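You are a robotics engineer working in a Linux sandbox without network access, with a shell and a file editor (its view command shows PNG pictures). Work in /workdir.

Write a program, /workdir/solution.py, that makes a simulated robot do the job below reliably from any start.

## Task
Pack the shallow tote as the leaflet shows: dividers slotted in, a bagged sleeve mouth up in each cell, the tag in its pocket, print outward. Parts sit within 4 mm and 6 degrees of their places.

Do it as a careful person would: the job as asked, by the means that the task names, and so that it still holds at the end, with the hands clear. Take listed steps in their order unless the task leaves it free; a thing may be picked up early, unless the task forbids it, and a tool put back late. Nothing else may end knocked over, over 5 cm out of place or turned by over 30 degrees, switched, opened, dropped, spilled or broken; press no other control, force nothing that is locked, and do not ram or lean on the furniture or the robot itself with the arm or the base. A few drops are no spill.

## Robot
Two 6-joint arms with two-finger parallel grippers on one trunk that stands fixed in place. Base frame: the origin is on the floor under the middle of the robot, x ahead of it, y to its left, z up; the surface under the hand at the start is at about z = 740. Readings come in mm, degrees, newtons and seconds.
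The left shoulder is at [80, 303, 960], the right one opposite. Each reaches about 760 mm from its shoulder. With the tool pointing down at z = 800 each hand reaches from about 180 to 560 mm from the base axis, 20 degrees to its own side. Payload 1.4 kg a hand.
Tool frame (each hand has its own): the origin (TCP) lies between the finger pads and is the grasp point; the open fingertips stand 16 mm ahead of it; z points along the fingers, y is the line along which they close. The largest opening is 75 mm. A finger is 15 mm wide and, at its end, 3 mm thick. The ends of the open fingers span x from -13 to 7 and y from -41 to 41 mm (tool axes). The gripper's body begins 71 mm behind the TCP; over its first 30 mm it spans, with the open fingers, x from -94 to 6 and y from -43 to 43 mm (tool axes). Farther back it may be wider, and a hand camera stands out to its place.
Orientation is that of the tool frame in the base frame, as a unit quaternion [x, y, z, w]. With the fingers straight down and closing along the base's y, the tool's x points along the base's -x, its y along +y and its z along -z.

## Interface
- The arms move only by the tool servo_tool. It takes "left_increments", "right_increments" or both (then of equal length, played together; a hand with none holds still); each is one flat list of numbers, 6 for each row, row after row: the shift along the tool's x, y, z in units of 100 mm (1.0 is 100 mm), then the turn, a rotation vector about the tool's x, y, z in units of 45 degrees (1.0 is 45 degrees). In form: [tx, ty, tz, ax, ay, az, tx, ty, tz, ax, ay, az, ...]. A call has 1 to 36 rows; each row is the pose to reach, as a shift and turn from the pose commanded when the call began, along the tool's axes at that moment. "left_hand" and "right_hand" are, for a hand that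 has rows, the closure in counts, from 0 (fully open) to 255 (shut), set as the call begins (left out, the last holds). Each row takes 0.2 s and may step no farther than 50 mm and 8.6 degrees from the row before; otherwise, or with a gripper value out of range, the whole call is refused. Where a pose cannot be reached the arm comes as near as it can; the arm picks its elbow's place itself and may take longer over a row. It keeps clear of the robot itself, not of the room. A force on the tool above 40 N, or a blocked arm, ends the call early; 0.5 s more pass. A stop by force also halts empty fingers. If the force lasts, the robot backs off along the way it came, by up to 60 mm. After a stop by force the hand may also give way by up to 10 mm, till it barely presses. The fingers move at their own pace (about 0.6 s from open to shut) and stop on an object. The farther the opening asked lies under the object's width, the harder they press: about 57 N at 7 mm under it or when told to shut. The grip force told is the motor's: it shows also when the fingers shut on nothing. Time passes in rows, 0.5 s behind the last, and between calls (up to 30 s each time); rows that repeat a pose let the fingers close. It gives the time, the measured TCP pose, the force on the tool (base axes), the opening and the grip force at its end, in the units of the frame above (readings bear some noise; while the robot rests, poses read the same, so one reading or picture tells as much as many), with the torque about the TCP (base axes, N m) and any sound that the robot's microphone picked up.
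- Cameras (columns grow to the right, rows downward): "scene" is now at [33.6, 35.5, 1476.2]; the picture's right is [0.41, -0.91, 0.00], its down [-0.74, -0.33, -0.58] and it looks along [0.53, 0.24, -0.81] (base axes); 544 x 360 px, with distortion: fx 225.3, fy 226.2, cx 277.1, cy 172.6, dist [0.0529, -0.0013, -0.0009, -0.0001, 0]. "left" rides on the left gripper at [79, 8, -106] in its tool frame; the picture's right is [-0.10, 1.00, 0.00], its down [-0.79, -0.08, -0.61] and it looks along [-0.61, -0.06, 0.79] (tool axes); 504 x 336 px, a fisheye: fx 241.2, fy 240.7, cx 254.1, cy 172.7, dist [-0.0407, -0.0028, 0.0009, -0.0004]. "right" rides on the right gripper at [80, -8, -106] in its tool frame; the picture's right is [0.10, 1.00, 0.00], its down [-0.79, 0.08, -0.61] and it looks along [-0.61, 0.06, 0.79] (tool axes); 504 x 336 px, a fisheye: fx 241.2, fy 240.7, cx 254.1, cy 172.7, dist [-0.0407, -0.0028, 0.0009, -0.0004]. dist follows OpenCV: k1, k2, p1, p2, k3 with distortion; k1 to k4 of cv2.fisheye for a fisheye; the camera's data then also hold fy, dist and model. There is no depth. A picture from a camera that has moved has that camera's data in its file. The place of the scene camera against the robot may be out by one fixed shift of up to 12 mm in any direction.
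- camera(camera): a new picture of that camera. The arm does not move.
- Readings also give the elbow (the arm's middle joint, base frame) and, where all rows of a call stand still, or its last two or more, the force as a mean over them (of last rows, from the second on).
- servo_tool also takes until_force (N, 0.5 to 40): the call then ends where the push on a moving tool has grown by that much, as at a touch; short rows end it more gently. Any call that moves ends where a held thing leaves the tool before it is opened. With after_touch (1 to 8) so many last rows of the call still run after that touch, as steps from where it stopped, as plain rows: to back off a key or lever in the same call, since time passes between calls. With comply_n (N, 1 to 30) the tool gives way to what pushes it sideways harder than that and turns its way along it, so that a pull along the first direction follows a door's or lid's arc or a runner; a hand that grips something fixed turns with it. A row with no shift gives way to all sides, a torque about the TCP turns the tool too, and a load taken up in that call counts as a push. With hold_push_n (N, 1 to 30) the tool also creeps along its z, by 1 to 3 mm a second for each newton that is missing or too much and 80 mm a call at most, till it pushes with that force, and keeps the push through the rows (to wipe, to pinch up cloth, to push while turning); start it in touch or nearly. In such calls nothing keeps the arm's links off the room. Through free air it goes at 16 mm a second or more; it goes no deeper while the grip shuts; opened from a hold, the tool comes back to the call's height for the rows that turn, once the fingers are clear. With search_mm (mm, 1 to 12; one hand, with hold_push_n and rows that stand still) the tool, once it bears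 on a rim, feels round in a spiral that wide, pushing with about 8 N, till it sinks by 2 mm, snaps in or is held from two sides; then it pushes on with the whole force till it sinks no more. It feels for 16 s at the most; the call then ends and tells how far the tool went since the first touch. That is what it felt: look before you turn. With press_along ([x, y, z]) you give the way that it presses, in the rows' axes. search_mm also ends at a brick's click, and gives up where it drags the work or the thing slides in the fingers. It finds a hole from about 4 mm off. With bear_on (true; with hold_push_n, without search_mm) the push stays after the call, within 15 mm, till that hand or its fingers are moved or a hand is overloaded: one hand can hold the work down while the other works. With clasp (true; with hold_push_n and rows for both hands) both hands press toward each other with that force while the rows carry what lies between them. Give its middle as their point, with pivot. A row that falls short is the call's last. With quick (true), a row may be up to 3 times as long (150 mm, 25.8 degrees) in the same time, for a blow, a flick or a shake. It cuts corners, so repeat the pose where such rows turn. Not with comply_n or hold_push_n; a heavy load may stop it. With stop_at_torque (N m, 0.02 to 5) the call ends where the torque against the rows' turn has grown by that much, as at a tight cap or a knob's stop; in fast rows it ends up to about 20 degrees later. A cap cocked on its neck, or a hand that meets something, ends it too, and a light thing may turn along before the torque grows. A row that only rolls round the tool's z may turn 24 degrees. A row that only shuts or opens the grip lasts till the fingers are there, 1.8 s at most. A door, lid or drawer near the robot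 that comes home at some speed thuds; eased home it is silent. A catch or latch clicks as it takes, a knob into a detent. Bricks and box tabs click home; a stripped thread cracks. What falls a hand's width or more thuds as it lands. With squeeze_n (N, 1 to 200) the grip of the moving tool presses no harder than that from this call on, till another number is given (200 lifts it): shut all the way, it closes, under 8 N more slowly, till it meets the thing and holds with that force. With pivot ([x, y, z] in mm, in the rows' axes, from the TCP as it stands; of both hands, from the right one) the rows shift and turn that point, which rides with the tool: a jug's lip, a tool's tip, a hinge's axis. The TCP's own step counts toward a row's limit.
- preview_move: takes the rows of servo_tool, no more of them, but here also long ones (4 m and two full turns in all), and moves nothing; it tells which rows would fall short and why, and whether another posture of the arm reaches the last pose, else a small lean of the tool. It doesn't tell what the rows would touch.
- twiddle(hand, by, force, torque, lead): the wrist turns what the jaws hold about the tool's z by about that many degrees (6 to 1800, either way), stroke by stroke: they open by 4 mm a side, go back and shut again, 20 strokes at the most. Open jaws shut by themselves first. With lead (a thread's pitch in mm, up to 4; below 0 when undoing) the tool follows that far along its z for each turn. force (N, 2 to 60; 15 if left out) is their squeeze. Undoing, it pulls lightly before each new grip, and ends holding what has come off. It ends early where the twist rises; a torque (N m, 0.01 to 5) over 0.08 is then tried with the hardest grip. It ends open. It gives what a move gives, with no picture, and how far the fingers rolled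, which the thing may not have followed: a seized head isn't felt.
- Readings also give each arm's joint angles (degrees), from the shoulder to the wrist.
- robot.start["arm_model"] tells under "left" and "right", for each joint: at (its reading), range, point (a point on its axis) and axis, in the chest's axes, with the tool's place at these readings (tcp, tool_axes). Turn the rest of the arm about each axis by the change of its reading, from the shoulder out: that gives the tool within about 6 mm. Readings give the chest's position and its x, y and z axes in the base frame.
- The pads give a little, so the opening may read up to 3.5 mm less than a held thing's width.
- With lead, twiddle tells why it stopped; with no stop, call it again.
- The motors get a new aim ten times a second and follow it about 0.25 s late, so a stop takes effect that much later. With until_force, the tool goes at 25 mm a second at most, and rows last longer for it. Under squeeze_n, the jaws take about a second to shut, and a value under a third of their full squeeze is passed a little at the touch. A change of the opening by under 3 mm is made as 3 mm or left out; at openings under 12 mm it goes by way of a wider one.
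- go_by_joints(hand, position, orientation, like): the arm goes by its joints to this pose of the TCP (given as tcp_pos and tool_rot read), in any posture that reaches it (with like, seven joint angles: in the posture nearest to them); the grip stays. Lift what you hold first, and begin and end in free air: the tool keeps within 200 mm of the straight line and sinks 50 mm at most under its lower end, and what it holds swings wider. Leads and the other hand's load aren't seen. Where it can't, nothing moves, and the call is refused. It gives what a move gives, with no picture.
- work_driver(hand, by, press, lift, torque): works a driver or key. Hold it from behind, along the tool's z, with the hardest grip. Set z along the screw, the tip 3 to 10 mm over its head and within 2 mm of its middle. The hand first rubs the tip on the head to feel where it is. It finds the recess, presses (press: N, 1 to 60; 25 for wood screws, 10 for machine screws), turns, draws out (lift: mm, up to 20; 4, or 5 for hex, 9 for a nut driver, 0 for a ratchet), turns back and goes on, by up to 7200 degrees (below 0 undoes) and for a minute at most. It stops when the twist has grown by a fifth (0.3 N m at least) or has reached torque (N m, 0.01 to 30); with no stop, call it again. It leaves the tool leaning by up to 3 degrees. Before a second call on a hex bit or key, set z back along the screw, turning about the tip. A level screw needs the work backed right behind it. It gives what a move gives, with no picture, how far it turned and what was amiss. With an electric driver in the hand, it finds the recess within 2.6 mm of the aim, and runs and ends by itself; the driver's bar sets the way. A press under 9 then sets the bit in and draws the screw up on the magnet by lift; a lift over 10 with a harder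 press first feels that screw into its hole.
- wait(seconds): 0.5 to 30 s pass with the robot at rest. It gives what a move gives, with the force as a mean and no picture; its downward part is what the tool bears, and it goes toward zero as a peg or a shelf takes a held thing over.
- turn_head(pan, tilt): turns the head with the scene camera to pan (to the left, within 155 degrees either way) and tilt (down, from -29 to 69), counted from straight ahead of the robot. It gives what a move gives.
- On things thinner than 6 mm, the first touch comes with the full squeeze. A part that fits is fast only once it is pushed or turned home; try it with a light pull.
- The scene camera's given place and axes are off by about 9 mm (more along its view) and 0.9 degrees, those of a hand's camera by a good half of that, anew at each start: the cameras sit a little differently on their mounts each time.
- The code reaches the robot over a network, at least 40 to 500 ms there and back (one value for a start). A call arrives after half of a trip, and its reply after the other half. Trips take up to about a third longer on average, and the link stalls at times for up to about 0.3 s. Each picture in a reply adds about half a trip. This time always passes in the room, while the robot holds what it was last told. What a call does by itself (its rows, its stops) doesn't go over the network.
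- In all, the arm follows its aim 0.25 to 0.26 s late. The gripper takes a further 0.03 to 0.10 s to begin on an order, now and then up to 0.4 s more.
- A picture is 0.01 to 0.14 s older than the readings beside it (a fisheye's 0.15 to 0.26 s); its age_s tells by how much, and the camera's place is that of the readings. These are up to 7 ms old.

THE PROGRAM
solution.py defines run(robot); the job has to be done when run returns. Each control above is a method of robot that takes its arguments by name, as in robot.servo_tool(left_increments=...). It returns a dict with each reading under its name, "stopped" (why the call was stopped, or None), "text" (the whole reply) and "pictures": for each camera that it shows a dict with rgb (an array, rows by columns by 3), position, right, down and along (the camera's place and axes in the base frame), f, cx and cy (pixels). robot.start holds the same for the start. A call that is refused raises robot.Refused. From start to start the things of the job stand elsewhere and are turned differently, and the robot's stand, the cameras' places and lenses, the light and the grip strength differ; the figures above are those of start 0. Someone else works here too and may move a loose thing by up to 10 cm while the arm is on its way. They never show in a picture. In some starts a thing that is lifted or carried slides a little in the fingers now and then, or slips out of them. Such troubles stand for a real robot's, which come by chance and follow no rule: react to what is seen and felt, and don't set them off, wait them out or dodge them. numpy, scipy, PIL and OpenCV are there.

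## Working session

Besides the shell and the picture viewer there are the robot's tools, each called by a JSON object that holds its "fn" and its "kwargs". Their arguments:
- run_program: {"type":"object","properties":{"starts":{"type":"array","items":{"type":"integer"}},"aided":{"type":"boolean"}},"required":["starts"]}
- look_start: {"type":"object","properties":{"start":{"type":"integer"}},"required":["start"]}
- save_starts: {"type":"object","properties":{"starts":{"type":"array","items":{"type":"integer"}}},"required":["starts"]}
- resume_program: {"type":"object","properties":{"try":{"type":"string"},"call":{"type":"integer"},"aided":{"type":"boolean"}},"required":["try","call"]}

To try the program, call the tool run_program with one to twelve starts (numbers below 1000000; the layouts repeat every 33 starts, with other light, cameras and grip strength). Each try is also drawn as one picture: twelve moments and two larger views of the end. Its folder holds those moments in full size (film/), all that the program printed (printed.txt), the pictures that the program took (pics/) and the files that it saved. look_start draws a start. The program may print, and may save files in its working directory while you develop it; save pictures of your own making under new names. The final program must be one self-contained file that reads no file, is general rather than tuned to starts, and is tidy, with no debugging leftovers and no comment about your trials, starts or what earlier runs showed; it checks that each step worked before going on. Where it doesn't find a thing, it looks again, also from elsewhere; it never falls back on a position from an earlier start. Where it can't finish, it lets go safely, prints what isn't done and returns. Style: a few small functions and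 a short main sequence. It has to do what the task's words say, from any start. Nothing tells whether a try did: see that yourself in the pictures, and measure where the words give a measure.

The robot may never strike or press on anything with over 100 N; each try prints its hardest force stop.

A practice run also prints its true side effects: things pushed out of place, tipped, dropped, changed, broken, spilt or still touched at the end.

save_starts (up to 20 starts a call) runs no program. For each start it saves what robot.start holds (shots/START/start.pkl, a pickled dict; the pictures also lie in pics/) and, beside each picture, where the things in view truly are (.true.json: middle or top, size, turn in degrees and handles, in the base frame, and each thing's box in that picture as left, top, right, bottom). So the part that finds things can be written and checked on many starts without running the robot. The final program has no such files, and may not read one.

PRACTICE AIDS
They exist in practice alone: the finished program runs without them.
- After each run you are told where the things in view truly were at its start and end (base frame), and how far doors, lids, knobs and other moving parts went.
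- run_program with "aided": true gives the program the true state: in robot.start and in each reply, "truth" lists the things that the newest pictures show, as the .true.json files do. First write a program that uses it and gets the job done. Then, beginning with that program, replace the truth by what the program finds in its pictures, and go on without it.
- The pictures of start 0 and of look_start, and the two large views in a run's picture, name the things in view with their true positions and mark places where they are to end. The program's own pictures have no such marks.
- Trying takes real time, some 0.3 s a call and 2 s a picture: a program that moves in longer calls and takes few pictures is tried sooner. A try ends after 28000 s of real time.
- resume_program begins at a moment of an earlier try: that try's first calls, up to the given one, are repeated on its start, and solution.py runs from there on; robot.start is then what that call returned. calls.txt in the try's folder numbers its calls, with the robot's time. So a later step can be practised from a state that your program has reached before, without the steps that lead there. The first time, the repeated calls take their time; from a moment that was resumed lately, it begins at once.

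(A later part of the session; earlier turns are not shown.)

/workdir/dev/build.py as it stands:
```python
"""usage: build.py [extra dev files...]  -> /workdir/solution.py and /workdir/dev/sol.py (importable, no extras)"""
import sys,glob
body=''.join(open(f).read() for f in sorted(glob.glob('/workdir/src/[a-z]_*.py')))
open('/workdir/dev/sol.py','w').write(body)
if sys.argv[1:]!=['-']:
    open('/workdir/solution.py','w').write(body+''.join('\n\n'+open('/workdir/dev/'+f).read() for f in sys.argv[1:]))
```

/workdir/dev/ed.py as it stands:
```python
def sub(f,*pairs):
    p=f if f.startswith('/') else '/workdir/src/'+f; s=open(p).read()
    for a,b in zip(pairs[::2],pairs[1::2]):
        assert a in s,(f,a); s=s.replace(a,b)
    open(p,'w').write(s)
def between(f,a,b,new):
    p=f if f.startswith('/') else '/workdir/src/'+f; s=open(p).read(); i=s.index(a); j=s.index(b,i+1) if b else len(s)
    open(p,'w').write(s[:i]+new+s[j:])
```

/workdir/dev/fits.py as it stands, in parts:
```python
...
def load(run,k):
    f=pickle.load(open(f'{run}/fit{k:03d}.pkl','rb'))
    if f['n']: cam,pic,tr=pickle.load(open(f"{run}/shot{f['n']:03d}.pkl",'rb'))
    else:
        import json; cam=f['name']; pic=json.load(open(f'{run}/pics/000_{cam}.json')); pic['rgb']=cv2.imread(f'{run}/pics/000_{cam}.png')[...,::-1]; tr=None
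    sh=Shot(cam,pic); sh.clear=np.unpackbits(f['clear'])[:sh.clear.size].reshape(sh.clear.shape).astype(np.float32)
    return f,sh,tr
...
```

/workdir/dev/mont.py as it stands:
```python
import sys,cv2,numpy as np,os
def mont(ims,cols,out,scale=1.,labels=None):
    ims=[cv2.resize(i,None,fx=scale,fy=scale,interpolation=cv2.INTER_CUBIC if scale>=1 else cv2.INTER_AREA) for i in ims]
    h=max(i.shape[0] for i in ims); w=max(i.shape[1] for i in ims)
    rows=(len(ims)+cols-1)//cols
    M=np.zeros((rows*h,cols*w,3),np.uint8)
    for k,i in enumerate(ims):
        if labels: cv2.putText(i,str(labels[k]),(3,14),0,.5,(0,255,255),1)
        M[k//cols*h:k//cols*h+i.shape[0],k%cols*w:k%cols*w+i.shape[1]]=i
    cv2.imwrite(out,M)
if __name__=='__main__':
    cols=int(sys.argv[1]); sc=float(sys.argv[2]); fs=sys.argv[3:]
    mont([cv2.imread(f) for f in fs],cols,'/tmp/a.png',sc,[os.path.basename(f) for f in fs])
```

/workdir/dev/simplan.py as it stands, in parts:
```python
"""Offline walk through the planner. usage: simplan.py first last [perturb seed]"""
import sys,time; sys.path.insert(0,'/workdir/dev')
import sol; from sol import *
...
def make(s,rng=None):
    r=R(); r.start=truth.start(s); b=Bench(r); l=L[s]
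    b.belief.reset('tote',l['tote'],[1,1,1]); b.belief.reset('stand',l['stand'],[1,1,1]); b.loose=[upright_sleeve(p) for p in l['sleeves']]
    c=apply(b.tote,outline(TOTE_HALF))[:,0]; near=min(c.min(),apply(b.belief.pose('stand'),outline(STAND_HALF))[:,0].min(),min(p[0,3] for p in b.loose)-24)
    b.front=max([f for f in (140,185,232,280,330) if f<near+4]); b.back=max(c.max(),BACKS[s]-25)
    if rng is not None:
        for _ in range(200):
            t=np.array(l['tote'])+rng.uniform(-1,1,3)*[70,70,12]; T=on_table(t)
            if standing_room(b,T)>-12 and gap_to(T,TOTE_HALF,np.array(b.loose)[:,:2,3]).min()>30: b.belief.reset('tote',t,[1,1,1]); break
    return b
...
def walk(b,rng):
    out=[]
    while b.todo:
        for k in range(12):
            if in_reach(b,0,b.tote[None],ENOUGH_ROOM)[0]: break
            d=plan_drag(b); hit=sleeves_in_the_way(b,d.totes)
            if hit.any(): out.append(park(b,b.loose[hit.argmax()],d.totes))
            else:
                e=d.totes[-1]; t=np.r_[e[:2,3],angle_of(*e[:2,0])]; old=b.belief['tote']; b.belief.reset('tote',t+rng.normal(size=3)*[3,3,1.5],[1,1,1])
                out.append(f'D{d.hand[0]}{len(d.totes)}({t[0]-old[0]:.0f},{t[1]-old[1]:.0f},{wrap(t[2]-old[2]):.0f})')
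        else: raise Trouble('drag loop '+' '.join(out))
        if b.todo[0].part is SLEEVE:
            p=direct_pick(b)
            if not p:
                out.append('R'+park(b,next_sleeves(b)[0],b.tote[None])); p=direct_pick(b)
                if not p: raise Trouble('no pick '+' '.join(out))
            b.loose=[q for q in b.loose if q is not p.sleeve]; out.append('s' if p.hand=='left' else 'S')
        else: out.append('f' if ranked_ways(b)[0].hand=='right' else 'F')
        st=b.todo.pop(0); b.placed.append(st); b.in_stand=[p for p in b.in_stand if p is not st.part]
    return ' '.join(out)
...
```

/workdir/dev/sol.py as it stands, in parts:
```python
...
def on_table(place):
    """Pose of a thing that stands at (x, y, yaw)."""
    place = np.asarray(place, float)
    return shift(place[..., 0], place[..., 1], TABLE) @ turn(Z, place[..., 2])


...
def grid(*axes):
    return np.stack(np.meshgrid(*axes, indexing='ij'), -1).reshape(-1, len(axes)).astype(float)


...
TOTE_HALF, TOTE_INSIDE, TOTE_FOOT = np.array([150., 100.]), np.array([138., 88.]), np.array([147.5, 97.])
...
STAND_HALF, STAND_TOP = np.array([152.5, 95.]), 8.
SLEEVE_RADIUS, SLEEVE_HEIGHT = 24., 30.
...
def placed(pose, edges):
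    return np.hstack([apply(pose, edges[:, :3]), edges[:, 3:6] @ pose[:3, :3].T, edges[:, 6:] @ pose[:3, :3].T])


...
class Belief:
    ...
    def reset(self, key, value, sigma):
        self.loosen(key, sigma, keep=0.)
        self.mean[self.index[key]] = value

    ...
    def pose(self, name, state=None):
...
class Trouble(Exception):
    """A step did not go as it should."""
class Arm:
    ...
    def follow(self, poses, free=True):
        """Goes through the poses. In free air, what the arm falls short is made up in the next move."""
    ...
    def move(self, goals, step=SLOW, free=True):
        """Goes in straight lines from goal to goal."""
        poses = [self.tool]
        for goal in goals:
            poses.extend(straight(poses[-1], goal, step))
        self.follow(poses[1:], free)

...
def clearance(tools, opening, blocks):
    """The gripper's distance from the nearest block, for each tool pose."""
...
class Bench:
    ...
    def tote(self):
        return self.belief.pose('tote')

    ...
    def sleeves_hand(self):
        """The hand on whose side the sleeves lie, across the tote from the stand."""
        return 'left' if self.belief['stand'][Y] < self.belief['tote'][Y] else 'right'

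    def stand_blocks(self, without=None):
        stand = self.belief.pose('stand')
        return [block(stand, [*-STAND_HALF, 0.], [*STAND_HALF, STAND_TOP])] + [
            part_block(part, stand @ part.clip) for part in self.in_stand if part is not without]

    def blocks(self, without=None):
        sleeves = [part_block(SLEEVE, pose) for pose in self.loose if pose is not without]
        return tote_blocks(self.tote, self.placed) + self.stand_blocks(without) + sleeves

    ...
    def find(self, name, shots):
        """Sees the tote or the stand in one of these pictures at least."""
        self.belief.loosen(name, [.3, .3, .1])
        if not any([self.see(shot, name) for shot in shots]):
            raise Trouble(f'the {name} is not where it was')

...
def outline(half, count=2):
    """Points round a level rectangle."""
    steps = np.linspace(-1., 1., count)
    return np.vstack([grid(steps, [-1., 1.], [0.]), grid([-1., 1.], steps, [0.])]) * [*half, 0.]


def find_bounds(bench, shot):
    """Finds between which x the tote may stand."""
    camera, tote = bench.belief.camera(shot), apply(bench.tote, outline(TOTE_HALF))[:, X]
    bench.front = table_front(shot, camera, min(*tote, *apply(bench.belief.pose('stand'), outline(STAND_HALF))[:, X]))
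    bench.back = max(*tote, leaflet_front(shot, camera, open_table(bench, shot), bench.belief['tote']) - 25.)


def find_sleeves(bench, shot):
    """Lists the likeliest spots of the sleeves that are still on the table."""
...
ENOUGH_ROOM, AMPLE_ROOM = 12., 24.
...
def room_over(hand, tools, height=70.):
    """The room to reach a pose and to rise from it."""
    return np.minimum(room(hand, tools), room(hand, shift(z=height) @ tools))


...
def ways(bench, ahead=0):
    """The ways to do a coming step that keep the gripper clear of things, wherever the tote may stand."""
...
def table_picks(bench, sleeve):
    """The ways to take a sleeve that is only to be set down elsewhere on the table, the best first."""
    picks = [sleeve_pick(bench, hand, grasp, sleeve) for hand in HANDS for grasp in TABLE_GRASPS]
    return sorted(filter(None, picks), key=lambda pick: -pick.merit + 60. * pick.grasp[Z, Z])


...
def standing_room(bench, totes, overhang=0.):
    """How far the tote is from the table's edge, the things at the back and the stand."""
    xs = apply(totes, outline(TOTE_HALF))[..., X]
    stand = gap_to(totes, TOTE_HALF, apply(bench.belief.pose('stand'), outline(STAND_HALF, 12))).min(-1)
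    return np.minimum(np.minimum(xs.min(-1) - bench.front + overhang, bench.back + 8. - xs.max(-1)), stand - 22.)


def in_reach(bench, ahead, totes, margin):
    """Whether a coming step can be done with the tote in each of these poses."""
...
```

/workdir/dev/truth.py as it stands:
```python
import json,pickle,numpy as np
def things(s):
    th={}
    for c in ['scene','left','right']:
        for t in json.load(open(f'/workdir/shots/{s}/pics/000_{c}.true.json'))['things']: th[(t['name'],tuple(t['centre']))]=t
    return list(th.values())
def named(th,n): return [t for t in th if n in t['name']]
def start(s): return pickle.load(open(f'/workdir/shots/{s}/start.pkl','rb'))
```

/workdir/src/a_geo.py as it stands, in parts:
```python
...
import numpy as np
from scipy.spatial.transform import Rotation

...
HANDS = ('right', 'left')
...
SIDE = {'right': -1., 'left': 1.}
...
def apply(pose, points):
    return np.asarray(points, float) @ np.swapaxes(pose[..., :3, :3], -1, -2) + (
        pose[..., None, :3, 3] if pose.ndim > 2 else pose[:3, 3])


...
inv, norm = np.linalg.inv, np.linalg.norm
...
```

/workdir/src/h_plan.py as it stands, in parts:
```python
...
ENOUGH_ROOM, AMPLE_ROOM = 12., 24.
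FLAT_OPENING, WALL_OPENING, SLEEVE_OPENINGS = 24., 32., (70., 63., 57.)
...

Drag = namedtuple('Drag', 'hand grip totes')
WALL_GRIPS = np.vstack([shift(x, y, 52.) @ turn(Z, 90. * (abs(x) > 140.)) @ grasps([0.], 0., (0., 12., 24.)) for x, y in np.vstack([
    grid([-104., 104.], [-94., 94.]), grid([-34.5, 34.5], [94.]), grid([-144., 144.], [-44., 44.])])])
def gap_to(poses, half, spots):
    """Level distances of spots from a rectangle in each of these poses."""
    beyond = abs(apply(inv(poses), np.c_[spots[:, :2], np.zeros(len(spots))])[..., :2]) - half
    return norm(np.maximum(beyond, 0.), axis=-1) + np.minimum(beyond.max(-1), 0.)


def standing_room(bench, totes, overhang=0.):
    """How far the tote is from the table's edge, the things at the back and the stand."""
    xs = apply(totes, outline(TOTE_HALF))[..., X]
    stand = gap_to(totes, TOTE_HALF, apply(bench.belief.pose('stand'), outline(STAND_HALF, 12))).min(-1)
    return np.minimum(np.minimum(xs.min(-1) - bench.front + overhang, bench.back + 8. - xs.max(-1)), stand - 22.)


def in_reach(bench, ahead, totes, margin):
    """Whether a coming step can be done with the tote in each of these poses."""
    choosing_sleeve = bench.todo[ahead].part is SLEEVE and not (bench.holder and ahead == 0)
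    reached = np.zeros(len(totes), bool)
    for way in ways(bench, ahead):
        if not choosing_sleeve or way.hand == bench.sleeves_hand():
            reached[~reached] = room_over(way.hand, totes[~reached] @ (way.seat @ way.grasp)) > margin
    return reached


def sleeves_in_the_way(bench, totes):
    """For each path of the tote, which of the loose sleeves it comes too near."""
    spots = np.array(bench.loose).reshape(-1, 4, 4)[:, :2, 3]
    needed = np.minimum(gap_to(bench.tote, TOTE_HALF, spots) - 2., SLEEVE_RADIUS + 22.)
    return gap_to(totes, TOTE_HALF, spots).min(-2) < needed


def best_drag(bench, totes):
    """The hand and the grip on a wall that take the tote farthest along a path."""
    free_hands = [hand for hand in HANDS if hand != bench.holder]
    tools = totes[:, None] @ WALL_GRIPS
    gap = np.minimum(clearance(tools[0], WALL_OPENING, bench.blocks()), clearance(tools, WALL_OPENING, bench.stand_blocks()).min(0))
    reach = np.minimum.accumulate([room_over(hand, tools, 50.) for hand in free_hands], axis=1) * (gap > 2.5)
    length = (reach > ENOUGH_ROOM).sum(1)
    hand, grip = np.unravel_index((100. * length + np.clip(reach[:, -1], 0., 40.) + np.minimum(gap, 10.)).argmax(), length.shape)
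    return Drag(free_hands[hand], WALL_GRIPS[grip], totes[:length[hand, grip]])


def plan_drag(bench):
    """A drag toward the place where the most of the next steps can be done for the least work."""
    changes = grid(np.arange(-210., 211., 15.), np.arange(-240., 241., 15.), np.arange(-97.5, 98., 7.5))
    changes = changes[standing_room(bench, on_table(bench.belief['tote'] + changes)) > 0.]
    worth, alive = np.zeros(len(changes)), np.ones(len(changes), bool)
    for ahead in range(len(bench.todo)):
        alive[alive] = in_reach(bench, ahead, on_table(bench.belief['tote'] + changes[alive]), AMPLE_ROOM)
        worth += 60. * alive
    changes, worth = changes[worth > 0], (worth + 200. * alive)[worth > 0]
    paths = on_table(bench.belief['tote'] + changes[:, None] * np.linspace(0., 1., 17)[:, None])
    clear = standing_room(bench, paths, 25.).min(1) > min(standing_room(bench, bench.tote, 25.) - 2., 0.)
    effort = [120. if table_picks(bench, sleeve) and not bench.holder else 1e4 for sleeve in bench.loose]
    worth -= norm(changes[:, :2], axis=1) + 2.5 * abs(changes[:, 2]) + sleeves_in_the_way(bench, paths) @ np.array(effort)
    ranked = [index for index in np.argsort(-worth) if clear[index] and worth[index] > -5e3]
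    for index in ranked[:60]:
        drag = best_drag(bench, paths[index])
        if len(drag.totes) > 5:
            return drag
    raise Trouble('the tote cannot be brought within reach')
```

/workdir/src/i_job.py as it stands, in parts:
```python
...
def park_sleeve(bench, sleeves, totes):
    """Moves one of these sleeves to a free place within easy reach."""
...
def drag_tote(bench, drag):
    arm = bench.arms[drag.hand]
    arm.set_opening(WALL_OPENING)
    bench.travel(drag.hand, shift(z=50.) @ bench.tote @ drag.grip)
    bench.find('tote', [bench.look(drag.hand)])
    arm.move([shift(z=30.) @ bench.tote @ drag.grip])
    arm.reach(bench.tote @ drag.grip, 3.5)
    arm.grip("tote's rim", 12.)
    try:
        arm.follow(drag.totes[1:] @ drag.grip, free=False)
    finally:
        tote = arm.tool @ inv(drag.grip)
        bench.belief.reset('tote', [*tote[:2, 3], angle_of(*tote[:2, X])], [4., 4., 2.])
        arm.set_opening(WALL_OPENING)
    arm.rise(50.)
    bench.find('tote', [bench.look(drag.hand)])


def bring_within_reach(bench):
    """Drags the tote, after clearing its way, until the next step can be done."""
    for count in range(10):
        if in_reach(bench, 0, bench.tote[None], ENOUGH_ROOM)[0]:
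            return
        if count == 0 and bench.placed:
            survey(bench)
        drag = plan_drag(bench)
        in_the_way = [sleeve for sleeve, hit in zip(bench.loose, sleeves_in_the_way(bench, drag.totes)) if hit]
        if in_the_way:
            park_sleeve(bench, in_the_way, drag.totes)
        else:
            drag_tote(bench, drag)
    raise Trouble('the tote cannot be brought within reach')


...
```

View /tmp/a.png

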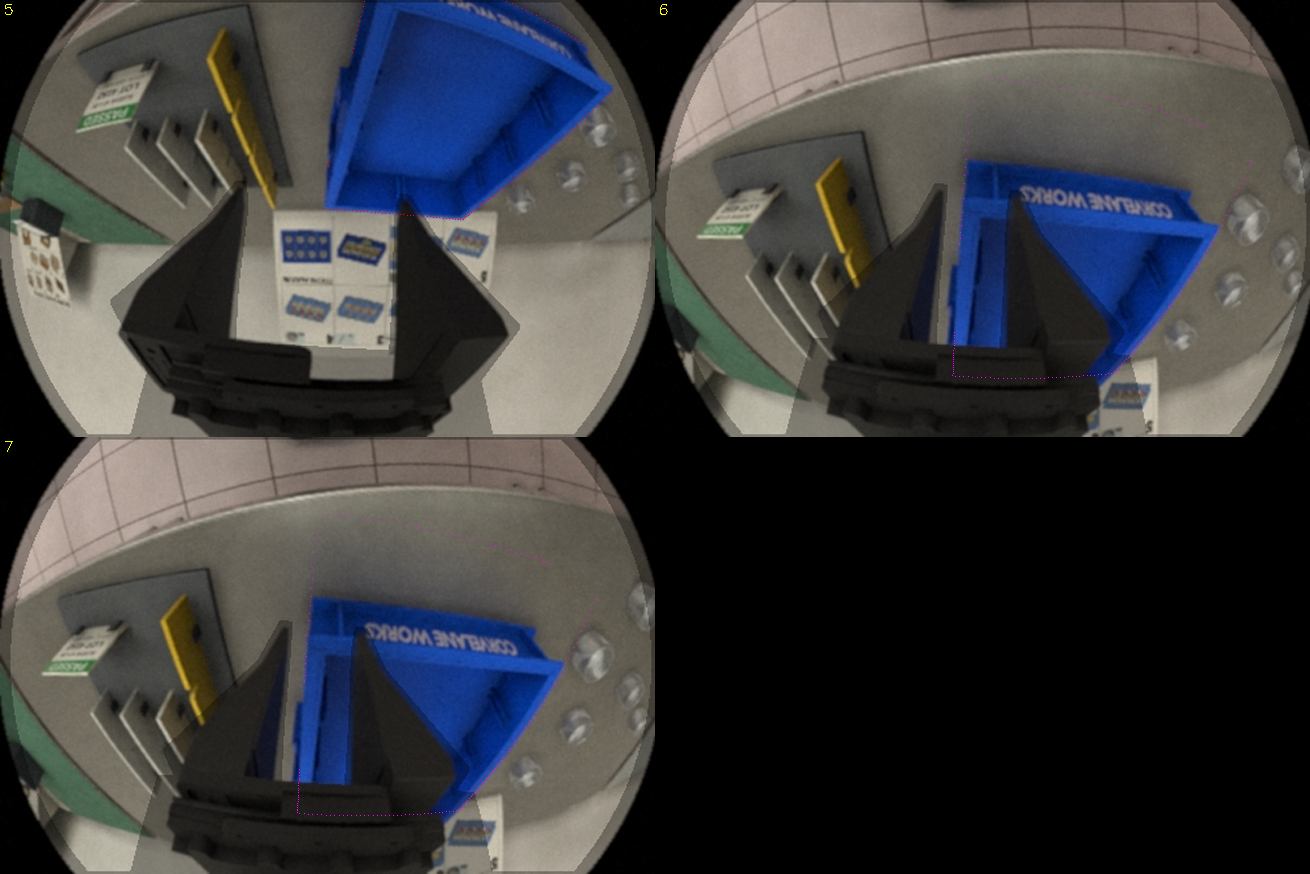

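```bash
cd /workdir; cat > /tmp/t3.py <<'E'
import sys,pickle,glob; sys.path.insert(0,'/workdir/dev')
import sol; from sol import *
import simplan, fits
np.set_printoptions(precision=1,suppress=True,linewidth=200)
run=fits.find('015_start2')
f,sh,tr=fits.load(run,4); b=simplan.make(2); print(b.front,b.back)
b.belief.mean=f['mean']; find_bounds(b,sh); print(b.front,b.back)
f,sh,tr=fits.load(run,112); b.belief.mean=f['mean']
for _ in range(3):
    st=b.todo.pop(0); b.placed.append(st); b.in_stand=[p for p in b.in_stand if p is not st.part]
find_sleeves(b,sh); print([p[:2,3] for p in b.loose]); print([len(table_picks(b,s)) for s in b.loose])
print(len(ways(b)),[(w.hand,room_over(w.hand,b.tote@w.seat@w.grasp).round()) for w in ways(b)])
changes = grid(np.arange(-210., 211., 15.), np.arange(-240., 241., 15.), np.arange(-97.5, 98., 7.5))
changes = changes[standing_room(b, on_table(b.belief['tote'] + changes)) > 0.]; print(len(changes))
ok=in_reach(b,0,on_table(b.belief['tote']+changes),AMPLE_ROOM); print(ok.sum(), changes[ok][::max(1,ok.sum()//25)].tolist())
print(standing_room(b,b.tote))
E
python /tmp/t3.py; python dev/simplan.py 2 3
```

```text
330 751.0
340.0 753.0
[array([572., 412.]), array([620., 306.]), array([428., 354.]), array([490., 268.]), array([674., 530.]), array([708., 250.]), array([444., 442.]), array([480., 542.])]
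[6, 4, 7, 7, 2, 2, 7, 7]
16 [('right', np.float64(-96.0)), ('right', np.float64(-75.0)), ('right', np.float64(-56.0)), ('right', np.float64(-37.0)), ('right', np.float64(-85.0)), ('right', np.float64(-65.0)), ('right', np.float64(-47.0)), ('right', np.float64(-29.0)), ('right', np.float64(-82.0)), ('right', np.float64(-105.0)), ('right', np.float64(-127.0)), ('right', np.float64(-149.0)), ('right', np.float64(-92.0)), ('right', np.float64(-116.0)), ('right', np.float64(-139.0)), ('right', np.float64(-161.0))]
2685
117 [[-75.0, 75.0, -82.5], [-75.0, 135.0, -82.5], [-60.0, 75.0, -90.0], [-60.0, 105.0, -90.0], [-60.0, 135.0, -90.0], [-45.0, 75.0, -97.5], [-45.0, 90.0, -97.5], [-45.0, 105.0, -97.5], [-45.0, 120.0, -97.5], [-45.0, 135.0, -90.0], [-30.0, 60.0, -90.0], [-30.0, 75.0, -75.0], [-30.0, 90.0, -75.0], [-30.0, 105.0, -82.5], [-30.0, 120.0, -82.5], [-30.0, 135.0, -75.0], [-15.0, 75.0, -90.0], [-15.0, 90.0, -90.0], [-15.0, 90.0, -60.0], [-15.0, 105.0, -75.0], [-15.0, 120.0, -82.5], [0.0, 60.0, -90.0], [0.0, 75.0, -82.5], [0.0, 90.0, -90.0], [0.0, 90.0, -60.0], [0.0, 105.0, -67.5], [15.0, 75.0, -97.5], [15.0, 75.0, -67.5], [30.0, 60.0, -97.5], [30.0, 75.0, -75.0]]
-1.0379464371789595
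2 Dr17(-15,-15,8) f f f Pl0 Dl17(-15,90,-68) f s s s s s s RPl51 s RPl51 s f 2s
```

```bash
cd /workdir; python - <<'E'
import sys; sys.path.insert(0,'/workdir/dev')
from ed import *
sub('a_geo.py','from scipy.spatial.transform import Rotation','''from scipy.sparse import coo_matrix
from scipy.sparse.csgraph import dijkstra
from scipy.spatial import cKDTree
from scipy.spatial.transform import Rotation''')
between('h_plan.py','def standing_room','def in_reach','''def standing_room(bench, totes):
    """How far the tote is from the table's edge, the things at the back, the stand, and the ends of the table."""
    xs, y, stand = apply(totes, outline(TOTE_HALF))[..., X], totes[..., Y, 3], bench.belief.pose('stand')
    return np.stack([xs.min(-1) - bench.front, bench.back + 8. - xs.max(-1),
                     gap_to(totes, TOTE_HALF, apply(stand, outline(STAND_HALF, 12))).min(-1) - 22.,
                     np.minimum(SIDE[bench.sleeves_hand()] * (y - stand[Y, 3]) - 60., 330. - abs(y))], -1)


''')
between('h_plan.py','def sleeves_in_the_way',None,'''def sleeves_in_the_way(bench, totes):
    """For each pose of the tote, which of the loose sleeves it comes too near."""
    spots = np.array(bench.loose).reshape(-1, 4, 4)[:, :2, 3]
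    return gap_to(totes, TOTE_HALF, spots) < np.minimum(gap_to(bench.tote, TOTE_HALF, spots) - 2., SLEEVE_RADIUS + 22.)


def best_drag(bench, path):
    """The hand and the grip on a wall that take the tote farthest along a path."""
    free_hands = [hand for hand in HANDS if hand != bench.holder]
    tools = path[:, None] @ WALL_GRIPS
    usable = (clearance(tools[0], WALL_OPENING, bench.blocks()) > 2.5) & (clearance(tools, WALL_OPENING, bench.stand_blocks()) > 2.5)
    reach = np.minimum.accumulate([room_over(hand, tools, 50.) * usable for hand in free_hands], axis=1)
    length = (reach > ENOUGH_ROOM).sum(1)
    merit = 100. * length + np.clip(reach[:, -1], 0., 40.) + np.minimum(clearance(tools[0], WALL_OPENING, bench.blocks()), 10.)
    hand, grip = np.unravel_index(merit.argmax(), merit.shape)
    return Drag(free_hands[hand], WALL_GRIPS[grip], path[:length[hand, grip]], path)


def tote_ways(bench):
    """The poses that the tote can be dragged to, the effort for each, and the pose from which each is reached."""
    cells = grid(np.arange(-16, 17), np.arange(-20, 21), np.arange(-25, 26))
    totes = on_table(bench.belief['tote'] + cells * [15., 15., 7.5])
    passable = (standing_room(bench, totes) > np.minimum(standing_room(bench, bench.tote) - 2., [-25., 0., 0., 0.])).all(1)
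    cells, totes = cells[passable], totes[passable]
    tolls = [25. if table_picks(bench, sleeve) and not bench.holder else NEVER for sleeve in bench.loose]
    toll = sleeves_in_the_way(bench, totes) @ np.array(tolls)
    a, b = cKDTree(cells).query_pairs(1.8, output_type='ndarray').T
    links = coo_matrix((17. * norm(cells[a] - cells[b], axis=1) + np.maximum(toll[a], toll[b]), (a, b)), (len(cells),) * 2)
    return totes, *dijkstra(links, False, norm(cells, axis=1).argmin(), True)


def plan_drag(bench):
    """A drag toward the place where the most of the next steps can be done for the least work."""
    totes, effort, previous = tote_ways(bench)
    worth, alive = np.zeros(len(totes)), (effort < NEVER) & (standing_room(bench, totes) > 0.).all(1)
    for ahead in range(len(bench.todo)):
        alive[alive] = in_reach(bench, ahead, totes[alive], AMPLE_ROOM)
        worth += 60. * alive
    goals = np.flatnonzero(worth)
    for goal in goals[np.argsort((effort - worth - 200. * alive)[goals])][:60]:
        path = [goal]
        while previous[path[0]] >= 0:
            path.insert(0, previous[path[0]])
        drag = best_drag(bench, totes[path])
        if len(drag.totes) > min(len(path) - 1, 3):
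            return drag
    raise Trouble('the tote cannot be brought within reach')
''')
sub('h_plan.py',"Drag = namedtuple('Drag', 'hand grip totes')","Drag = namedtuple('Drag', 'hand grip totes whole_path')\nNEVER = 1e4")
sub('i_job.py','''sleeves_in_the_way(bench, drag.totes)) if hit]''','''sleeves_in_the_way(bench, drag.whole_path).any(0)) if hit]''','park_sleeve(bench, in_the_way, drag.totes)','park_sleeve(bench, in_the_way, drag.whole_path)',
 'arm.follow(drag.totes[1:] @ drag.grip, free=False)','arm.move(drag.totes[1:] @ drag.grip, 16., free=False)')
sub('/workdir/dev/simplan.py','hit=sleeves_in_the_way(b,d.totes)','hit=sleeves_in_the_way(b,d.whole_path).any(0)','b.loose[hit.argmax()],d.totes','b.loose[hit.argmax()],d.whole_path','standing_room(b,T)>-12','standing_room(b,T).min()>-12')
E
python dev/build.py -; (python dev/simplan.py 0 17 > /tmp/p1 &  python dev/simplan.py 17 33 > /tmp/p2; wait); cat /tmp/p1 /tmp/p2 | cut -c1-200
```

```text
0 Pl0 Dl16(-120,-60,112) f f f f s s s s s s s RPl44 s f 2s
1 f f f f s s s s s s s s f 0s
2 Dr2(-15,-15,8) f f f Pl0 Dl11(-30,60,-75) f s s s s s s RPl51 s RPl51 s f 2s
3 F Pl0 Dr4(-30,-30,22) f f f s s s s s s s RPl35 s f 2s
4 F f Pr0 Dr6(-15,15,38) f f s s s s s s S s f 2s
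5 f f f Pl17 Pl0 Dl10(-60,135,-68) f s s s s s s s RPl44 s f 3s
6 F f f Pr0 Dr3(-15,-30,8) f s s s s S s s RPr35 s Dl9(-75,0,-60) f 2s
7 f f f f s s Dr8(-30,45,-52) s s s S s RPl51 s f 1s
8 f f Dr4(0,15,22) f f s s s s s s s s f 1s
9 f f f f s s Dr8(-45,45,-52) s s S s S s f 1s
10 Pl9 Dr9(-120,0,0) f f f f s s s s s s s RPl35 s Dr7(30,-30,-45) f 2s
11 Pl9 Dr4(-45,-45,15) f f f f s s s s s s RPl44 s RPl35 s f 2s
12 f f Dl14(-45,30,98) f f s s s s s s s s f 1s
13 f f f Pl0 Pl0 Pl0 Dl14(-45,120,-98) f s s s s s s RPl35 s RPl35 s f 3s
14 f f f f Pl9 Pl0 Pl9 Dr7(-75,90,-8) s s s s s s s RPl44 s Dr10(45,0,-68) f 4s
15 f f f f s s s s s s s S f 0s
16 f f f Pl0 Dl10(-120,75,-68) f s s s s s s RPl44 s RPl35 s f 2s
17 f f f f s s s s s S s RPl35 s f 0s
18 f f f f s s Pl0 Dr6(-75,75,22) s s s s S RPl35 s f 2s
19 f Pl25 Dl12(15,-75,-82) f f f s s s s s s s s f 2s
20 f f f Pl0 Pl9 Pl0 Dr10(-30,135,-22) f s s s s s s s s f 4s
21 f f Pl0 Dr4(-45,0,8) f f s s s s s s RPl44 s RPl35 s f 2s
22 Pl0 Dr10(-135,-45,22) f f f f s s s s s RPl51 s RPl44 s RPl44 s f 2s
23 F f Dr3(30,-15,-15) f f s s s s s s s s Dl9(0,90,-60) F 1s
24 f f f f S s s Pr17 Dr5(-45,15,30) s s s s S f 2s
25 f f Dr2(-15,0,-8) f f s s s s s s s s Dr3(-15,-30,8) f 1s
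26 f f f f s s s Dr4(-45,45,0) s s s s s f 1s
27 Dr4(-45,45,-15) f f f f s s s s s s RPl51 s RPl35 s Dr9(15,-45,-60) f 1s
28 f f f Pl0 Dr8(-105,0,-15) f s s s s s s s s f 2s
29 f f Dr8(-75,60,52) f f s s s s s s s s f 1s
30 F f f f s s s s s s RPl44 s RPl35 s f 0s
31 F f f f s s s s s s s RPl35 s Dl11(0,0,75) F 1s
32 Dr6(-75,-30,22) f f f f s s Pl9 Dr5(-45,60,-15) s s s s RPl51 s RPl35 s f 3s
```

```bash
cd /workdir; python - <<'E'
import sys; sys.path.insert(0,'/workdir/dev')
from ed import *
sub('/workdir/dev/simplan.py','''    while b.todo:
''','''    when=rng.integers(0,26) if sys.argv[3:] else -1
    while b.todo:
        if len(b.placed)==when:
            for _ in range(200):
                t=b.belief['tote']+rng.uniform(-1,1,3)*[70,70,12]; T=on_table(t)
                if standing_room(b,T).min()>-12 and (not b.loose or gap_to(T,TOTE_HALF,np.array(b.loose)[:,:2,3]).min()>30): b.belief.reset('tote',t,[1,1,1]); out.append('!'); break
''')
E
((python dev/simplan.py 0 33 1; python dev/simplan.py 0 33 3) > /tmp/p1 &  (python dev/simplan.py 0 33 2; python dev/simplan.py 0 33 4) > /tmp/p2; wait); cat /tmp/p1 /tmp/p2 | grep -c .; grep -h FAIL /tmp/p1 /tmp/p2 | cut -c1-250; cat /tmp/p1 /tmp/p2 | awk '{print gsub(/ D/,"")}' | sort | uniq -c
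```

```text
132
      9 0
     83 1
     35 2
      5 3
```

```bash
cd /workdir; python dev/build.py log.py
```

```text
(no output)
```

{"fn": "run_program", "kwargs": {"starts": [2,9,0], "aided": true}}

```text
start 2: the program ran to its end; ended at 612 s after 373 calls; force stops 0; side effects: none; picture: runs/016_start2/film.png
truly, at the start (base frame, mm): shallow blue tote middle [509.0, 57.0, 770.0], turned -13.0 degrees; long divider middle [521.0, -133.0, 768.0], turned -6.0 degrees; cross divider middle [566.0, -186.0, 768.0], turned -6.0 degrees; cross divider middle [561.0, -234.0, 768.0], turned -6.0 degrees; cross divider middle [556.0, -281.0, 768.0], turned -6.0 degrees; green tote tag middle [396.0, -228.0, 783.0], turned -96.0 degrees; small bagged sleeve middle [425.0, 351.0, 755.0], turned -158.0 degrees; small bagged sleeve middle [614.0, 304.0, 755.0], turned -88.0 degrees; small bagged sleeve middle [442.0, 435.0, 755.0], turned 99.0 degrees; small bagged sleeve middle [488.0, 267.0, 755.0], turned 11.0 degrees; small bagged sleeve middle [476.0, 533.0, 755.0], turned 82.0 degrees; small bagged sleeve middle [668.0, 523.0, 755.0], turned 151.0 degrees; small bagged sleeve middle [702.0, 246.0, 755.0], turned 19.0 degrees; small bagged sleeve middle [566.0, 408.0, 755.0], turned -136.0 degrees; divider stand middle [511.0, -204.0, 753.0], turned -96.0 degrees
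truly, at the end (base frame, mm): shallow blue tote middle [460.0, 115.0, 770.0], turned -79.0 degrees; long divider middle [464.0, 116.0, 764.0], turned -79.0 degrees; cross divider middle [465.0, 116.0, 764.0], turned 11.0 degrees; cross divider middle [451.0, 184.0, 764.0], turned 11.0 degrees; cross divider middle [478.0, 49.0, 764.0], turned 11.0 degrees; green tote tag middle [396.0, -228.0, 783.0], turned -96.0 degrees; small bagged sleeve middle [425.0, 351.0, 755.0], turned -158.0 degrees; small bagged sleeve middle [486.0, 223.0, 759.0], turned -152.0 degrees; small bagged sleeve middle [401.0, 208.0, 759.0], turned 5.0 degrees; small bagged sleeve middle [514.0, 90.0, 759.0], turned -9.0 degrees; small bagged sleeve middle [528.0, 21.0, 759.0], turned -12.0 degrees; small bagged sleeve middle [413.0, 140.0, 759.0], turned 42.0 degrees; small bagged sleeve middle [702.0, 246.0, 755.0], turned 19.0 degrees; small bagged sleeve middle [497.0, 155.0, 759.0], turned 144.0 degrees
t161 step 3 take_sleeve a sleeve is not where it was
t181 step 3 take_sleeve a sleeve is not where it was
t201 step 3 take_sleeve a sleeve is not where it was
t294 step 4 check_seated the sleeve is not in the middle of its seat
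t432 step 9 take_sleeve a sleeve is not where it was
t444 step 9 take_sleeve a sleeve is not where it was
t457 step 9 take_sleeve a sleeve is not where it was
t512 step 10 take_sleeve a sleeve is not where it was
t529 step 10 take_sleeve a sleeve is not where it was
t541 step 10 take_sleeve a sleeve is not where it was
t554 step 10 take_sleeve a sleeve is not where it was
t566 step 10 take_sleeve a sleeve is not where it was
t578 step 10 take_sleeve a sleeve is not where it was
t591 step 10 take_sleeve a sleeve is not where it was
t606 step 10 take_sleeve a sleeve is not where it was
Not done: a sleeve is not where it was.
errors 0.2 1.1 0.6 1.3 3.8 5.1 0.4 1.3 1.5 1.3 68.0 89.3 325.9
calls 373 shots 134 clock 611.8 real 403

start 9: the program ran to its end; ended at 1091 s after 614 calls; force stops 0; side effects: none; picture: runs/016_start9/film.png
truly, at the start (base frame, mm): shallow blue tote middle [411.0, -116.0, 770.0], turned -93.0 degrees; long divider middle [413.0, -316.0, 768.0], turned 2.0 degrees; cross divider middle [465.0, -362.0, 768.0], turned 2.0 degrees; cross divider middle [466.0, -410.0, 768.0], turned 2.0 degrees; cross divider middle [468.0, -458.0, 768.0], turned 2.0 degrees; green tote tag middle [302.0, -427.0, 783.0], turned -88.0 degrees; small bagged sleeve middle [446.0, 437.0, 755.0], turned 46.0 degrees; small bagged sleeve middle [232.0, 15.0, 755.0], turned 171.0 degrees; small bagged sleeve middle [275.0, 240.0, 755.0], turned 71.0 degrees; small bagged sleeve middle [366.0, 123.0, 755.0], turned -157.0 degrees; small bagged sleeve middle [357.0, 279.0, 755.0], turned 127.0 degrees; small bagged sleeve middle [469.0, 276.0, 755.0], turned 176.0 degrees; small bagged sleeve middle [540.0, 89.0, 755.0], turned 72.0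 degrees; small bagged sleeve middle [258.0, 93.0, 755.0], turned -69.0 degrees; divider stand middle [413.0, -388.0, 753.0], turned -88.0 degrees
truly, at the end (base frame, mm): shallow blue tote middle [365.0, -50.0, 770.0], turned -134.0 degrees; long divider middle [367.0, -52.0, 764.0], turned 46.0 degrees; cross divider middle [367.0, -52.0, 764.0], turned -44.0 degrees; cross divider middle [414.0, -2.0, 764.0], turned -44.0 degrees; cross divider middle [319.0, -102.0, 764.0], turned -44.0 degrees; green tote tag middle [302.0, -426.0, 783.0], turned -88.0 degrees; small bagged sleeve middle [377.0, -108.0, 759.0], turned 91.0 degrees; small bagged sleeve middle [232.0, 15.0, 755.0], turned 171.0 degrees; small bagged sleeve middle [313.0, -44.0, 759.0], turned 161.0 degrees; small bagged sleeve middle [328.0, -157.0, 759.0], turned 98.0 degrees; small bagged sleeve middle [408.0, 53.0, 759.0], turned -7.0 degrees; small bagged sleeve middle [423.0, -59.0, 759.0], turned 71.0 degrees; small bagged sleeve middle [472.0, -10.0, 759.0], turned -31.0 degrees; small bagged sleeve middle [358.0, 1.0, 759.0], turned -99.0 degrees; divider stand middle [413.0, -387.0, 753.0], turned -88.0 degrees
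t100 step 0 insert_flat the long divider does not go into its seat
t174 step 0 insert_flat the long divider does not go into its seat
t246 step 0 insert_flat the long divider does not go into its seat
t315 step 0 insert_flat the long divider does not go into its seat
t389 step 0 insert_flat the long divider does not go into its seat
t587 step 4 take_sleeve a sleeve is not where it was
t771 step 7 take_sleeve a sleeve is not where it was
t933 step 11 take_sleeve a sleeve is not where it was
t957 step 11 take_sleeve something is in the way of the right hand
t980 step 11 take_sleeve a sleeve is not where it was
t1009 step 11 take_sleeve something is in the way of the right hand
t1037 step 11 take_sleeve a sleeve is not where it was
t1055 step 11 take_sleeve a sleeve is not where it was
t1079 step 11 take_sleeve something is in the way of the right hand
Not done: something is in the way of the right hand.
errors 1.2 1.2 2.1 1.0 1.1 0.9 1.2 1.5 0.1 2.7 2.9 72.2 444.3
calls 614 shots 281 clock 1090.3 real 881

start 0: the program ran to its end; ended at 597 s after 393 calls; force stops 0; side effects: none; picture: runs/016_start0/film.png
truly, at the start (base frame, mm): shallow blue tote middle [538.0, 149.0, 770.0], turned 170.0 degrees; long divider middle [503.0, -108.0, 768.0], turned 8.0 degrees; cross divider middle [559.0, -148.0, 768.0], turned 8.0 degrees; cross divider middle [565.0, -196.0, 768.0], turned 8.0 degrees; cross divider middle [572.0, -243.0, 768.0], turned 8.0 degrees; green tote tag middle [403.0, -229.0, 783.0], turned -82.0 degrees; small bagged sleeve middle [574.0, 343.0, 755.0], turned 9.0 degrees; small bagged sleeve middle [411.0, 347.0, 755.0], turned 87.0 degrees; small bagged sleeve middle [525.0, 475.0, 755.0], turned -41.0 degrees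; small bagged sleeve middle [335.0, 460.0, 755.0], turned 125.0 degrees; small bagged sleeve middle [419.0, 482.0, 755.0], turned 146.0 degrees; small bagged sleeve middle [649.0, 459.0, 755.0], turned 60.0 degrees; small bagged sleeve middle [530.0, 586.0, 755.0], turned 17.0 degrees; small bagged sleeve middle [322.0, 224.0, 755.0], turned -52.0 degrees; divider stand middle [510.0, -179.0, 753.0], turned -82.0 degrees
truly, at the end (base frame, mm): shallow blue tote middle [416.0, 90.0, 770.0], turned -78.0 degrees; long divider middle [420.0, 91.0, 764.0], turned 101.0 degrees; cross divider middle [420.0, 91.0, 764.0], turned 12.0 degrees; cross divider middle [407.0, 159.0, 764.0], turned 12.0 degrees; cross divider middle [434.0, 24.0, 764.0], turned 12.0 degrees; green tote tag middle [320.0, 71.0, 785.0], turned -79.0 degrees; small bagged sleeve middle [454.0, 133.0, 759.0], turned -55.0 degrees; small bagged sleeve middle [355.0, 185.0, 759.0], turned -6.0 degrees; small bagged sleeve middle [468.0, 66.0, 759.0], turned -121.0 degrees; small bagged sleeve middle [370.0, 117.0, 759.0], turned 16.0 degrees; small bagged sleeve middle [483.0, -2.0, 759.0], turned 53.0 degrees; small bagged sleeve middle [396.0, -18.0, 759.0], turned -48.0 degrees; small bagged sleeve middle [441.0, 200.0, 759.0], turned -77.0 degrees; small bagged sleeve middle [381.0, 49.0, 759.0], turned -112.0 degrees; yellow grease tin middle [415.0, -745.0, 755.0], turned -100.0 degrees; blue bearing box middle [370.0, -840.0, 751.0], turned -84.0 degrees
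t339 step 7 check_seated the sleeve is not in the middle of its seat
t382 step 8 take_sleeve a sleeve is not where it was
t440 step 10 take_sleeve a sleeve is not where it was
errors 0.2 0.2 1.6 0.7 2.0 2.4 2.6 2.1 1.7 1.9 2.8 2.9 1.4
calls 393 shots 152 clock 596.9 real 438
```

```bash
cd /workdir; grep -B7 '!! take_sleeve' runs/016_start2/log.txt | grep -v "==\|grip\|stand ok\|^--" | cut -c1-190 | head -70
```

```text
[104 t161] mv l 21 [490 266 832] miss [0.2 -0.3 -0.3] [0.2 0 -0.1] room 35 w 69.9 
[105 t161] f80 l part FAIL 47 0.48/0.45 [-2 2.2 -2.3 0.1 0 0] m1.0 at [490 266 770] err [2 -1 0] tilt 0/0
[105 t161] f81 l part FAIL 46 0.47/0.44 [-2.4 2.2 -1.8 0.6 -0.5 0] m1.0 at [490 266 770] err [2 -1 0] tilt 0/0
[105 t161] f82 l part FAIL 47 0.48/0.45 [-2 2.2 -2.3 0.1 0 0] m1.0 at [490 266 770] err [2 -1 0] tilt 0/0
[105 t161] !! take_sleeve a sleeve is not where it was
[115 t181] mv l 21 [490 266 832] miss [0.4 -2.3 1.9] [0.3 -0.1 0.1] room 35 w 69.9 
[116 t181] f87 l part FAIL 46 0.47/0.41 [-2.1 1.2 -1.7 0.1 0.1 0] m0.6 at [490 266 770] err [2 -1 0] tilt 0/0
[116 t181] f88 l part FAIL 44 0.45/0.39 [-2.6 1 -1.3 0.5 -0.7 0] m0.9 at [490 266 770] err [2 -1 0] tilt 0/0
[116 t181] f89 l part FAIL 46 0.47/0.41 [-2.1 1.2 -1.7 0.1 0.1 0] m0.6 at [490 266 770] err [2 -1 0] tilt 0/0
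[116 t181] !! take_sleeve a sleeve is not where it was
[126 t201] mv l 21 [492 268 832] miss [-0.6 0.6 0.6] [0.4 0 -0.1] room 33 w 69.9 
[127 t201] f94 l part FAIL 34 0.35/0.20 [-3.8 -3.6 -3.7 0 0.6 -0.1] m0.8 at [492 268 770] err [4 1 0] tilt 0/0
[127 t201] f95 l part FAIL 47 0.48/0.48 [-5.7 -0.3 1 0.8 -1.4 0] m1.3 at [492 268 770] err [4 1 0] tilt 0/0
[127 t201] f96 l part FAIL 34 0.35/0.20 [-3.8 -3.6 -3.7 0 0.6 -0.1] m0.8 at [492 268 770] err [4 1 0] tilt 0/0
[127 t201] !! take_sleeve a sleeve is not where it was
[270 t426] f191 l part ok 52 0.67/0.62 [2.6 0.6 0 0 0 0] m0.9 seat [2.6 0.6 0 0 0 0] err [1 -1 0] tilt 0/0
[272 t432] mv l 18 [428 354 832] miss [0.2 -0.5 1.6] [-0.1 -0.1 -0.1] room 65 w 70.2 
[273 t432] f192 l part FAIL 44 0.45/0.36 [-5.5 1 0.1 0.2 0 0] m0.7 at [428 354 770] err [3 3 0] tilt 0/0
[273 t432] f193 l part FAIL 43 0.44/0.35 [-5.6 1 0.2 0.5 -0.3 0] m0.7 at [428 354 770] err [3 3 0] tilt 0/0
[273 t432] f194 l part FAIL 44 0.45/0.36 [-5.5 1 0.1 0.2 0 0] m0.7 at [428 354 770] err [3 3 0] tilt 0/0
[273 t432] !! take_sleeve a sleeve is not where it was
[279 t444] mv l 17 [428 354 832] miss [0.2 -1.9 0.7] [0.3 0.1 0.2] room 50 w 70.2 
[280 t444] f197 l part FAIL 47 0.48/0.34 [-5.8 0.9 -0.3 0.1 0.1 0] m0.7 at [428 354 770] err [3 3 0] tilt 0/0
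[280 t444] f198 l part FAIL 47 0.48/0.33 [-6 0.9 -0.1 0.3 -0.1 0] m0.5 at [428 354 770] err [3 3 0] tilt 0/0
[280 t444] f199 l part FAIL 47 0.48/0.34 [-5.8 0.9 -0.3 0.1 0.1 0] m0.7 at [428 354 770] err [3 3 0] tilt 0/0
[280 t444] !! take_sleeve a sleeve is not where it was
[286 t457] mv l 17 [428 354 832] miss [1.1 -2 3.5] [0.3 0 0.2] room 48 w 70.2 
[287 t457] f202 l part FAIL 44 0.45/0.39 [-5.6 1.6 0.4 0.2 -0.1 0] m0.8 at [428 354 770] err [3 3 0] tilt 0/0
[287 t457] f203 l part FAIL 44 0.45/0.39 [-6.3 2.3 2.7 -0.2 -0.4 0] m0.9 at [428 354 770] err [3 3 0] tilt 0/0
[287 t457] f204 l part FAIL 44 0.45/0.39 [-5.6 1.6 0.4 0.2 -0.1 0] m0.8 at [428 354 770] err [3 3 0] tilt 0/0
[287 t457] !! take_sleeve a sleeve is not where it was
[316 t506] f216 l part ok 73 0.99/0.97 [0.7 -0.7 0 0 0 0] m0.3 seat [0.6 -0.7 0 0 0 0] err [0 0 0] tilt 0/0
[318 t512] mv r 13 [404 -538 832] miss [0.5 -0.8 0.9] [-0.1 0.1 0.2] room 49 w 69.9 
[319 t512] f217 r part FAIL 14 0.14/0.13 [-1.6 -7.4 -0.9 -0.2 0.1 -0.4] m0.7 at [404 -538 770] err [-124 -559 -4] tilt 0/0
[319 t512] f218 r part FAIL 12 0.12/0.09 [-1.7 -7.4 -0.8 -0.1 0.1 -0.2] m0.5 at [404 -538 770] err [-124 -559 -4] tilt 0/0
[319 t512] f219 r part FAIL 14 0.14/0.13 [-1.6 -7.4 -0.9 -0.2 0.1 -0.4] m0.7 at [404 -538 770] err [-124 -559 -4] tilt 0/0
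[319 t512] !! take_sleeve a sleeve is not where it was
[325 t529] mv l 16 [428 354 832] miss [2.1 -1.8 2.3] [0.2 0 -0.1] room 49 w 69.9 
[326 t529] f222 l part FAIL 43 0.44/0.35 [-6.9 3.1 0.9 -0.1 -0.2 0] m1.1 at [428 354 770] err [3 3 0] tilt 0/0
[326 t529] f223 l part FAIL 42 0.43/0.40 [-7.1 3.1 1.5 -0.2 -0.6 0] m1.0 at [428 354 770] err [3 3 0] tilt 0/0
[326 t529] f224 l part FAIL 43 0.44/0.35 [-6.9 3.1 0.9 -0.1 -0.2 0] m1.1 at [428 354 770] err [3 3 0] tilt 0/0
[326 t529] !! take_sleeve a sleeve is not where it was
[332 t541] mv l 16 [428 354 832] miss [0.6 -1.1 1.8] [0.3 0 0.1] room 50 w 69.9 
[333 t541] f227 l part FAIL 43 0.44/0.39 [-7.2 1.6 2.8 0 -0.1 0] m1.2 at [428 354 770] err [3 3 0] tilt 0/0
[333 t541] f228 l part FAIL 47 0.48/0.35 [-6.9 0.6 -0.1 0.6 -0.8 0] m0.9 at [428 354 770] err [3 3 0] tilt 0/0
[333 t541] f229 l part FAIL 43 0.44/0.39 [-7.2 1.6 2.8 0 -0.1 0] m1.2 at [428 354 770] err [3 3 0] tilt 0/0
[333 t541] !! take_sleeve a sleeve is not where it was
[339 t554] mv l 17 [428 354 832] miss [-1.7 -3.4 0.8] [0.4 0.1 -0.1] room 49 w 69.9 
[340 t554] f232 l part FAIL 48 0.49/0.36 [-6.6 1.3 -0.8 0.3 0.4 0] m0.6 at [428 354 770] err [3 3 0] tilt 0/0
[340 t554] f233 l part FAIL 47 0.48/0.39 [-6.9 1.3 -0.5 0.5 0 0] m0.6 at [428 354 770] err [3 3 0] tilt 0/0
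[340 t554] f234 l part FAIL 48 0.49/0.36 [-6.6 1.3 -0.8 0.3 0.4 0] m0.6 at [428 354 770] err [3 3 0] tilt 0/0
[340 t554] !! take_sleeve a sleeve is not where it was
[346 t566] mv r 13 [404 -538 832] miss [-2.1 1.9 0.2] [-0.1 0.3 -0.2] room 48 w 69.9 
[347 t566] f237 r part FAIL 13 0.13/0.00 [-18.1 -7.2 -11.2 -0.1 2.7 -0.7] m1.1 at [404 -538 770] err [-124 -559 -4] tilt 0/0
[347 t566] f238 r part FAIL 12 0.12/0.00 [-19.2 -6.9 -9.4 -0.1 2.2 -0.5] m1.0 at [404 -538 770] err [-124 -559 -4] tilt 0/0
[347 t566] f239 r part FAIL 13 0.13/0.00 [-18.1 -7.2 -11.2 -0.1 2.7 -0.7] m1.1 at [404 -538 770] err [-124 -559 -4] tilt 0/0
[347 t566] !! take_sleeve a sleeve is not where it was
[353 t578] mv l 16 [428 354 832] miss [-1.3 -2.4 0.6] [0.3 0.2 0.2] room 48 w 69.9 
[354 t578] f242 l part FAIL 47 0.47/0.38 [-6.3 1.3 -1.1 1.3 0.5 -0.4] m0.8 at [428 354 770] err [3 3 0] tilt 0/0
[354 t578] f243 l part FAIL 45 0.46/0.41 [-8.5 2.3 5.5 0.4 -0.7 0] m0.9 at [428 354 770] err [3 3 0] tilt 0/0
[354 t578] f244 l part FAIL 47 0.47/0.38 [-6.3 1.3 -1.1 1.3 0.5 -0.4] m0.8 at [428 354 770] err [3 3 0] tilt 0/0
[354 t578] !! take_sleeve a sleeve is not where it was
[360 t591] mv l 17 [428 354 832] miss [0.1 -0.8 3.3] [0.4 0 -0.1] room 50 w 69.9 
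[361 t591] f247 l part FAIL 47 0.48/0.43 [-8.2 2.5 6.3 0.3 -0.3 0] m1.0 at [428 354 770] err [3 3 0] tilt 0/0
[361 t591] f248 l part FAIL 47 0.48/0.43 [-8.5 2.6 6.5 0.2 -0.9 0] m0.9 at [428 354 770] err [3 3 0] tilt 0/0
[361 t591] f249 l part FAIL 47 0.48/0.43 [-8.2 2.5 6.3 0.3 -0.3 0] m1.0 at [428 354 770] err [3 3 0] tilt 0/0
[361 t591] !! take_sleeve a sleeve is not where it was
[367 t603] mv l 16 [428 354 832] miss [0.7 -2.5 1.6] [0.4 0.1 0.1] room 48 w 69.9 
[368 t603] f252 l part ok 50 0.52/0.33 [-7.2 2 -0.4 1.1 -0.8 -0.5] m1.1 at [422.2 352.7 769.9] err [-3 2 0] tilt 0/0
[369 t606] mv l 6 [422 353 794] miss [0.4 -0.6 -1] [0 0 -0.1] room 86 w 69.9 
```

```bash
cd /workdir; python dev/fits.py 016_start2 4 3:190 80 94 192 222 252 255 191 216; grep -A4 "f252 " runs/016_start2/log.txt | cut -c1-170
```

```text
[368 t603] f252 l part ok 50 0.52/0.33 [-7.2 2 -0.4 1.1 -0.8 -0.5] m1.1 at [422.2 352.7 769.9] err [-3 2 0] tilt 0/0
[369 t606] mv l 6 [422 353 794] miss [0.4 -0.6 -1] [0 0 -0.1] room 86 w 69.9 
[370 t606] f253 l part FAIL 49 0.49/0.31 [0.8 -0.2 0.1 -0.2 0.2 0.1] m0.5 at [422.2 352.7 769.9] err [-3 2 0] tilt 0/0
[370 t606] f254 l part FAIL 48 0.48/0.31 [0.8 -0.2 0 -0.3 0.2 0.1] m0.3 at [422.2 352.7 769.9] err [-3 2 0] tilt 0/0
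[370 t606] f255 l part FAIL 49 0.49/0.31 [0.8 -0.2 0.1 -0.2 0.2 0.1] m0.5 at [422.2 352.7 769.9] err [-3 2 0] tilt 0/0
```

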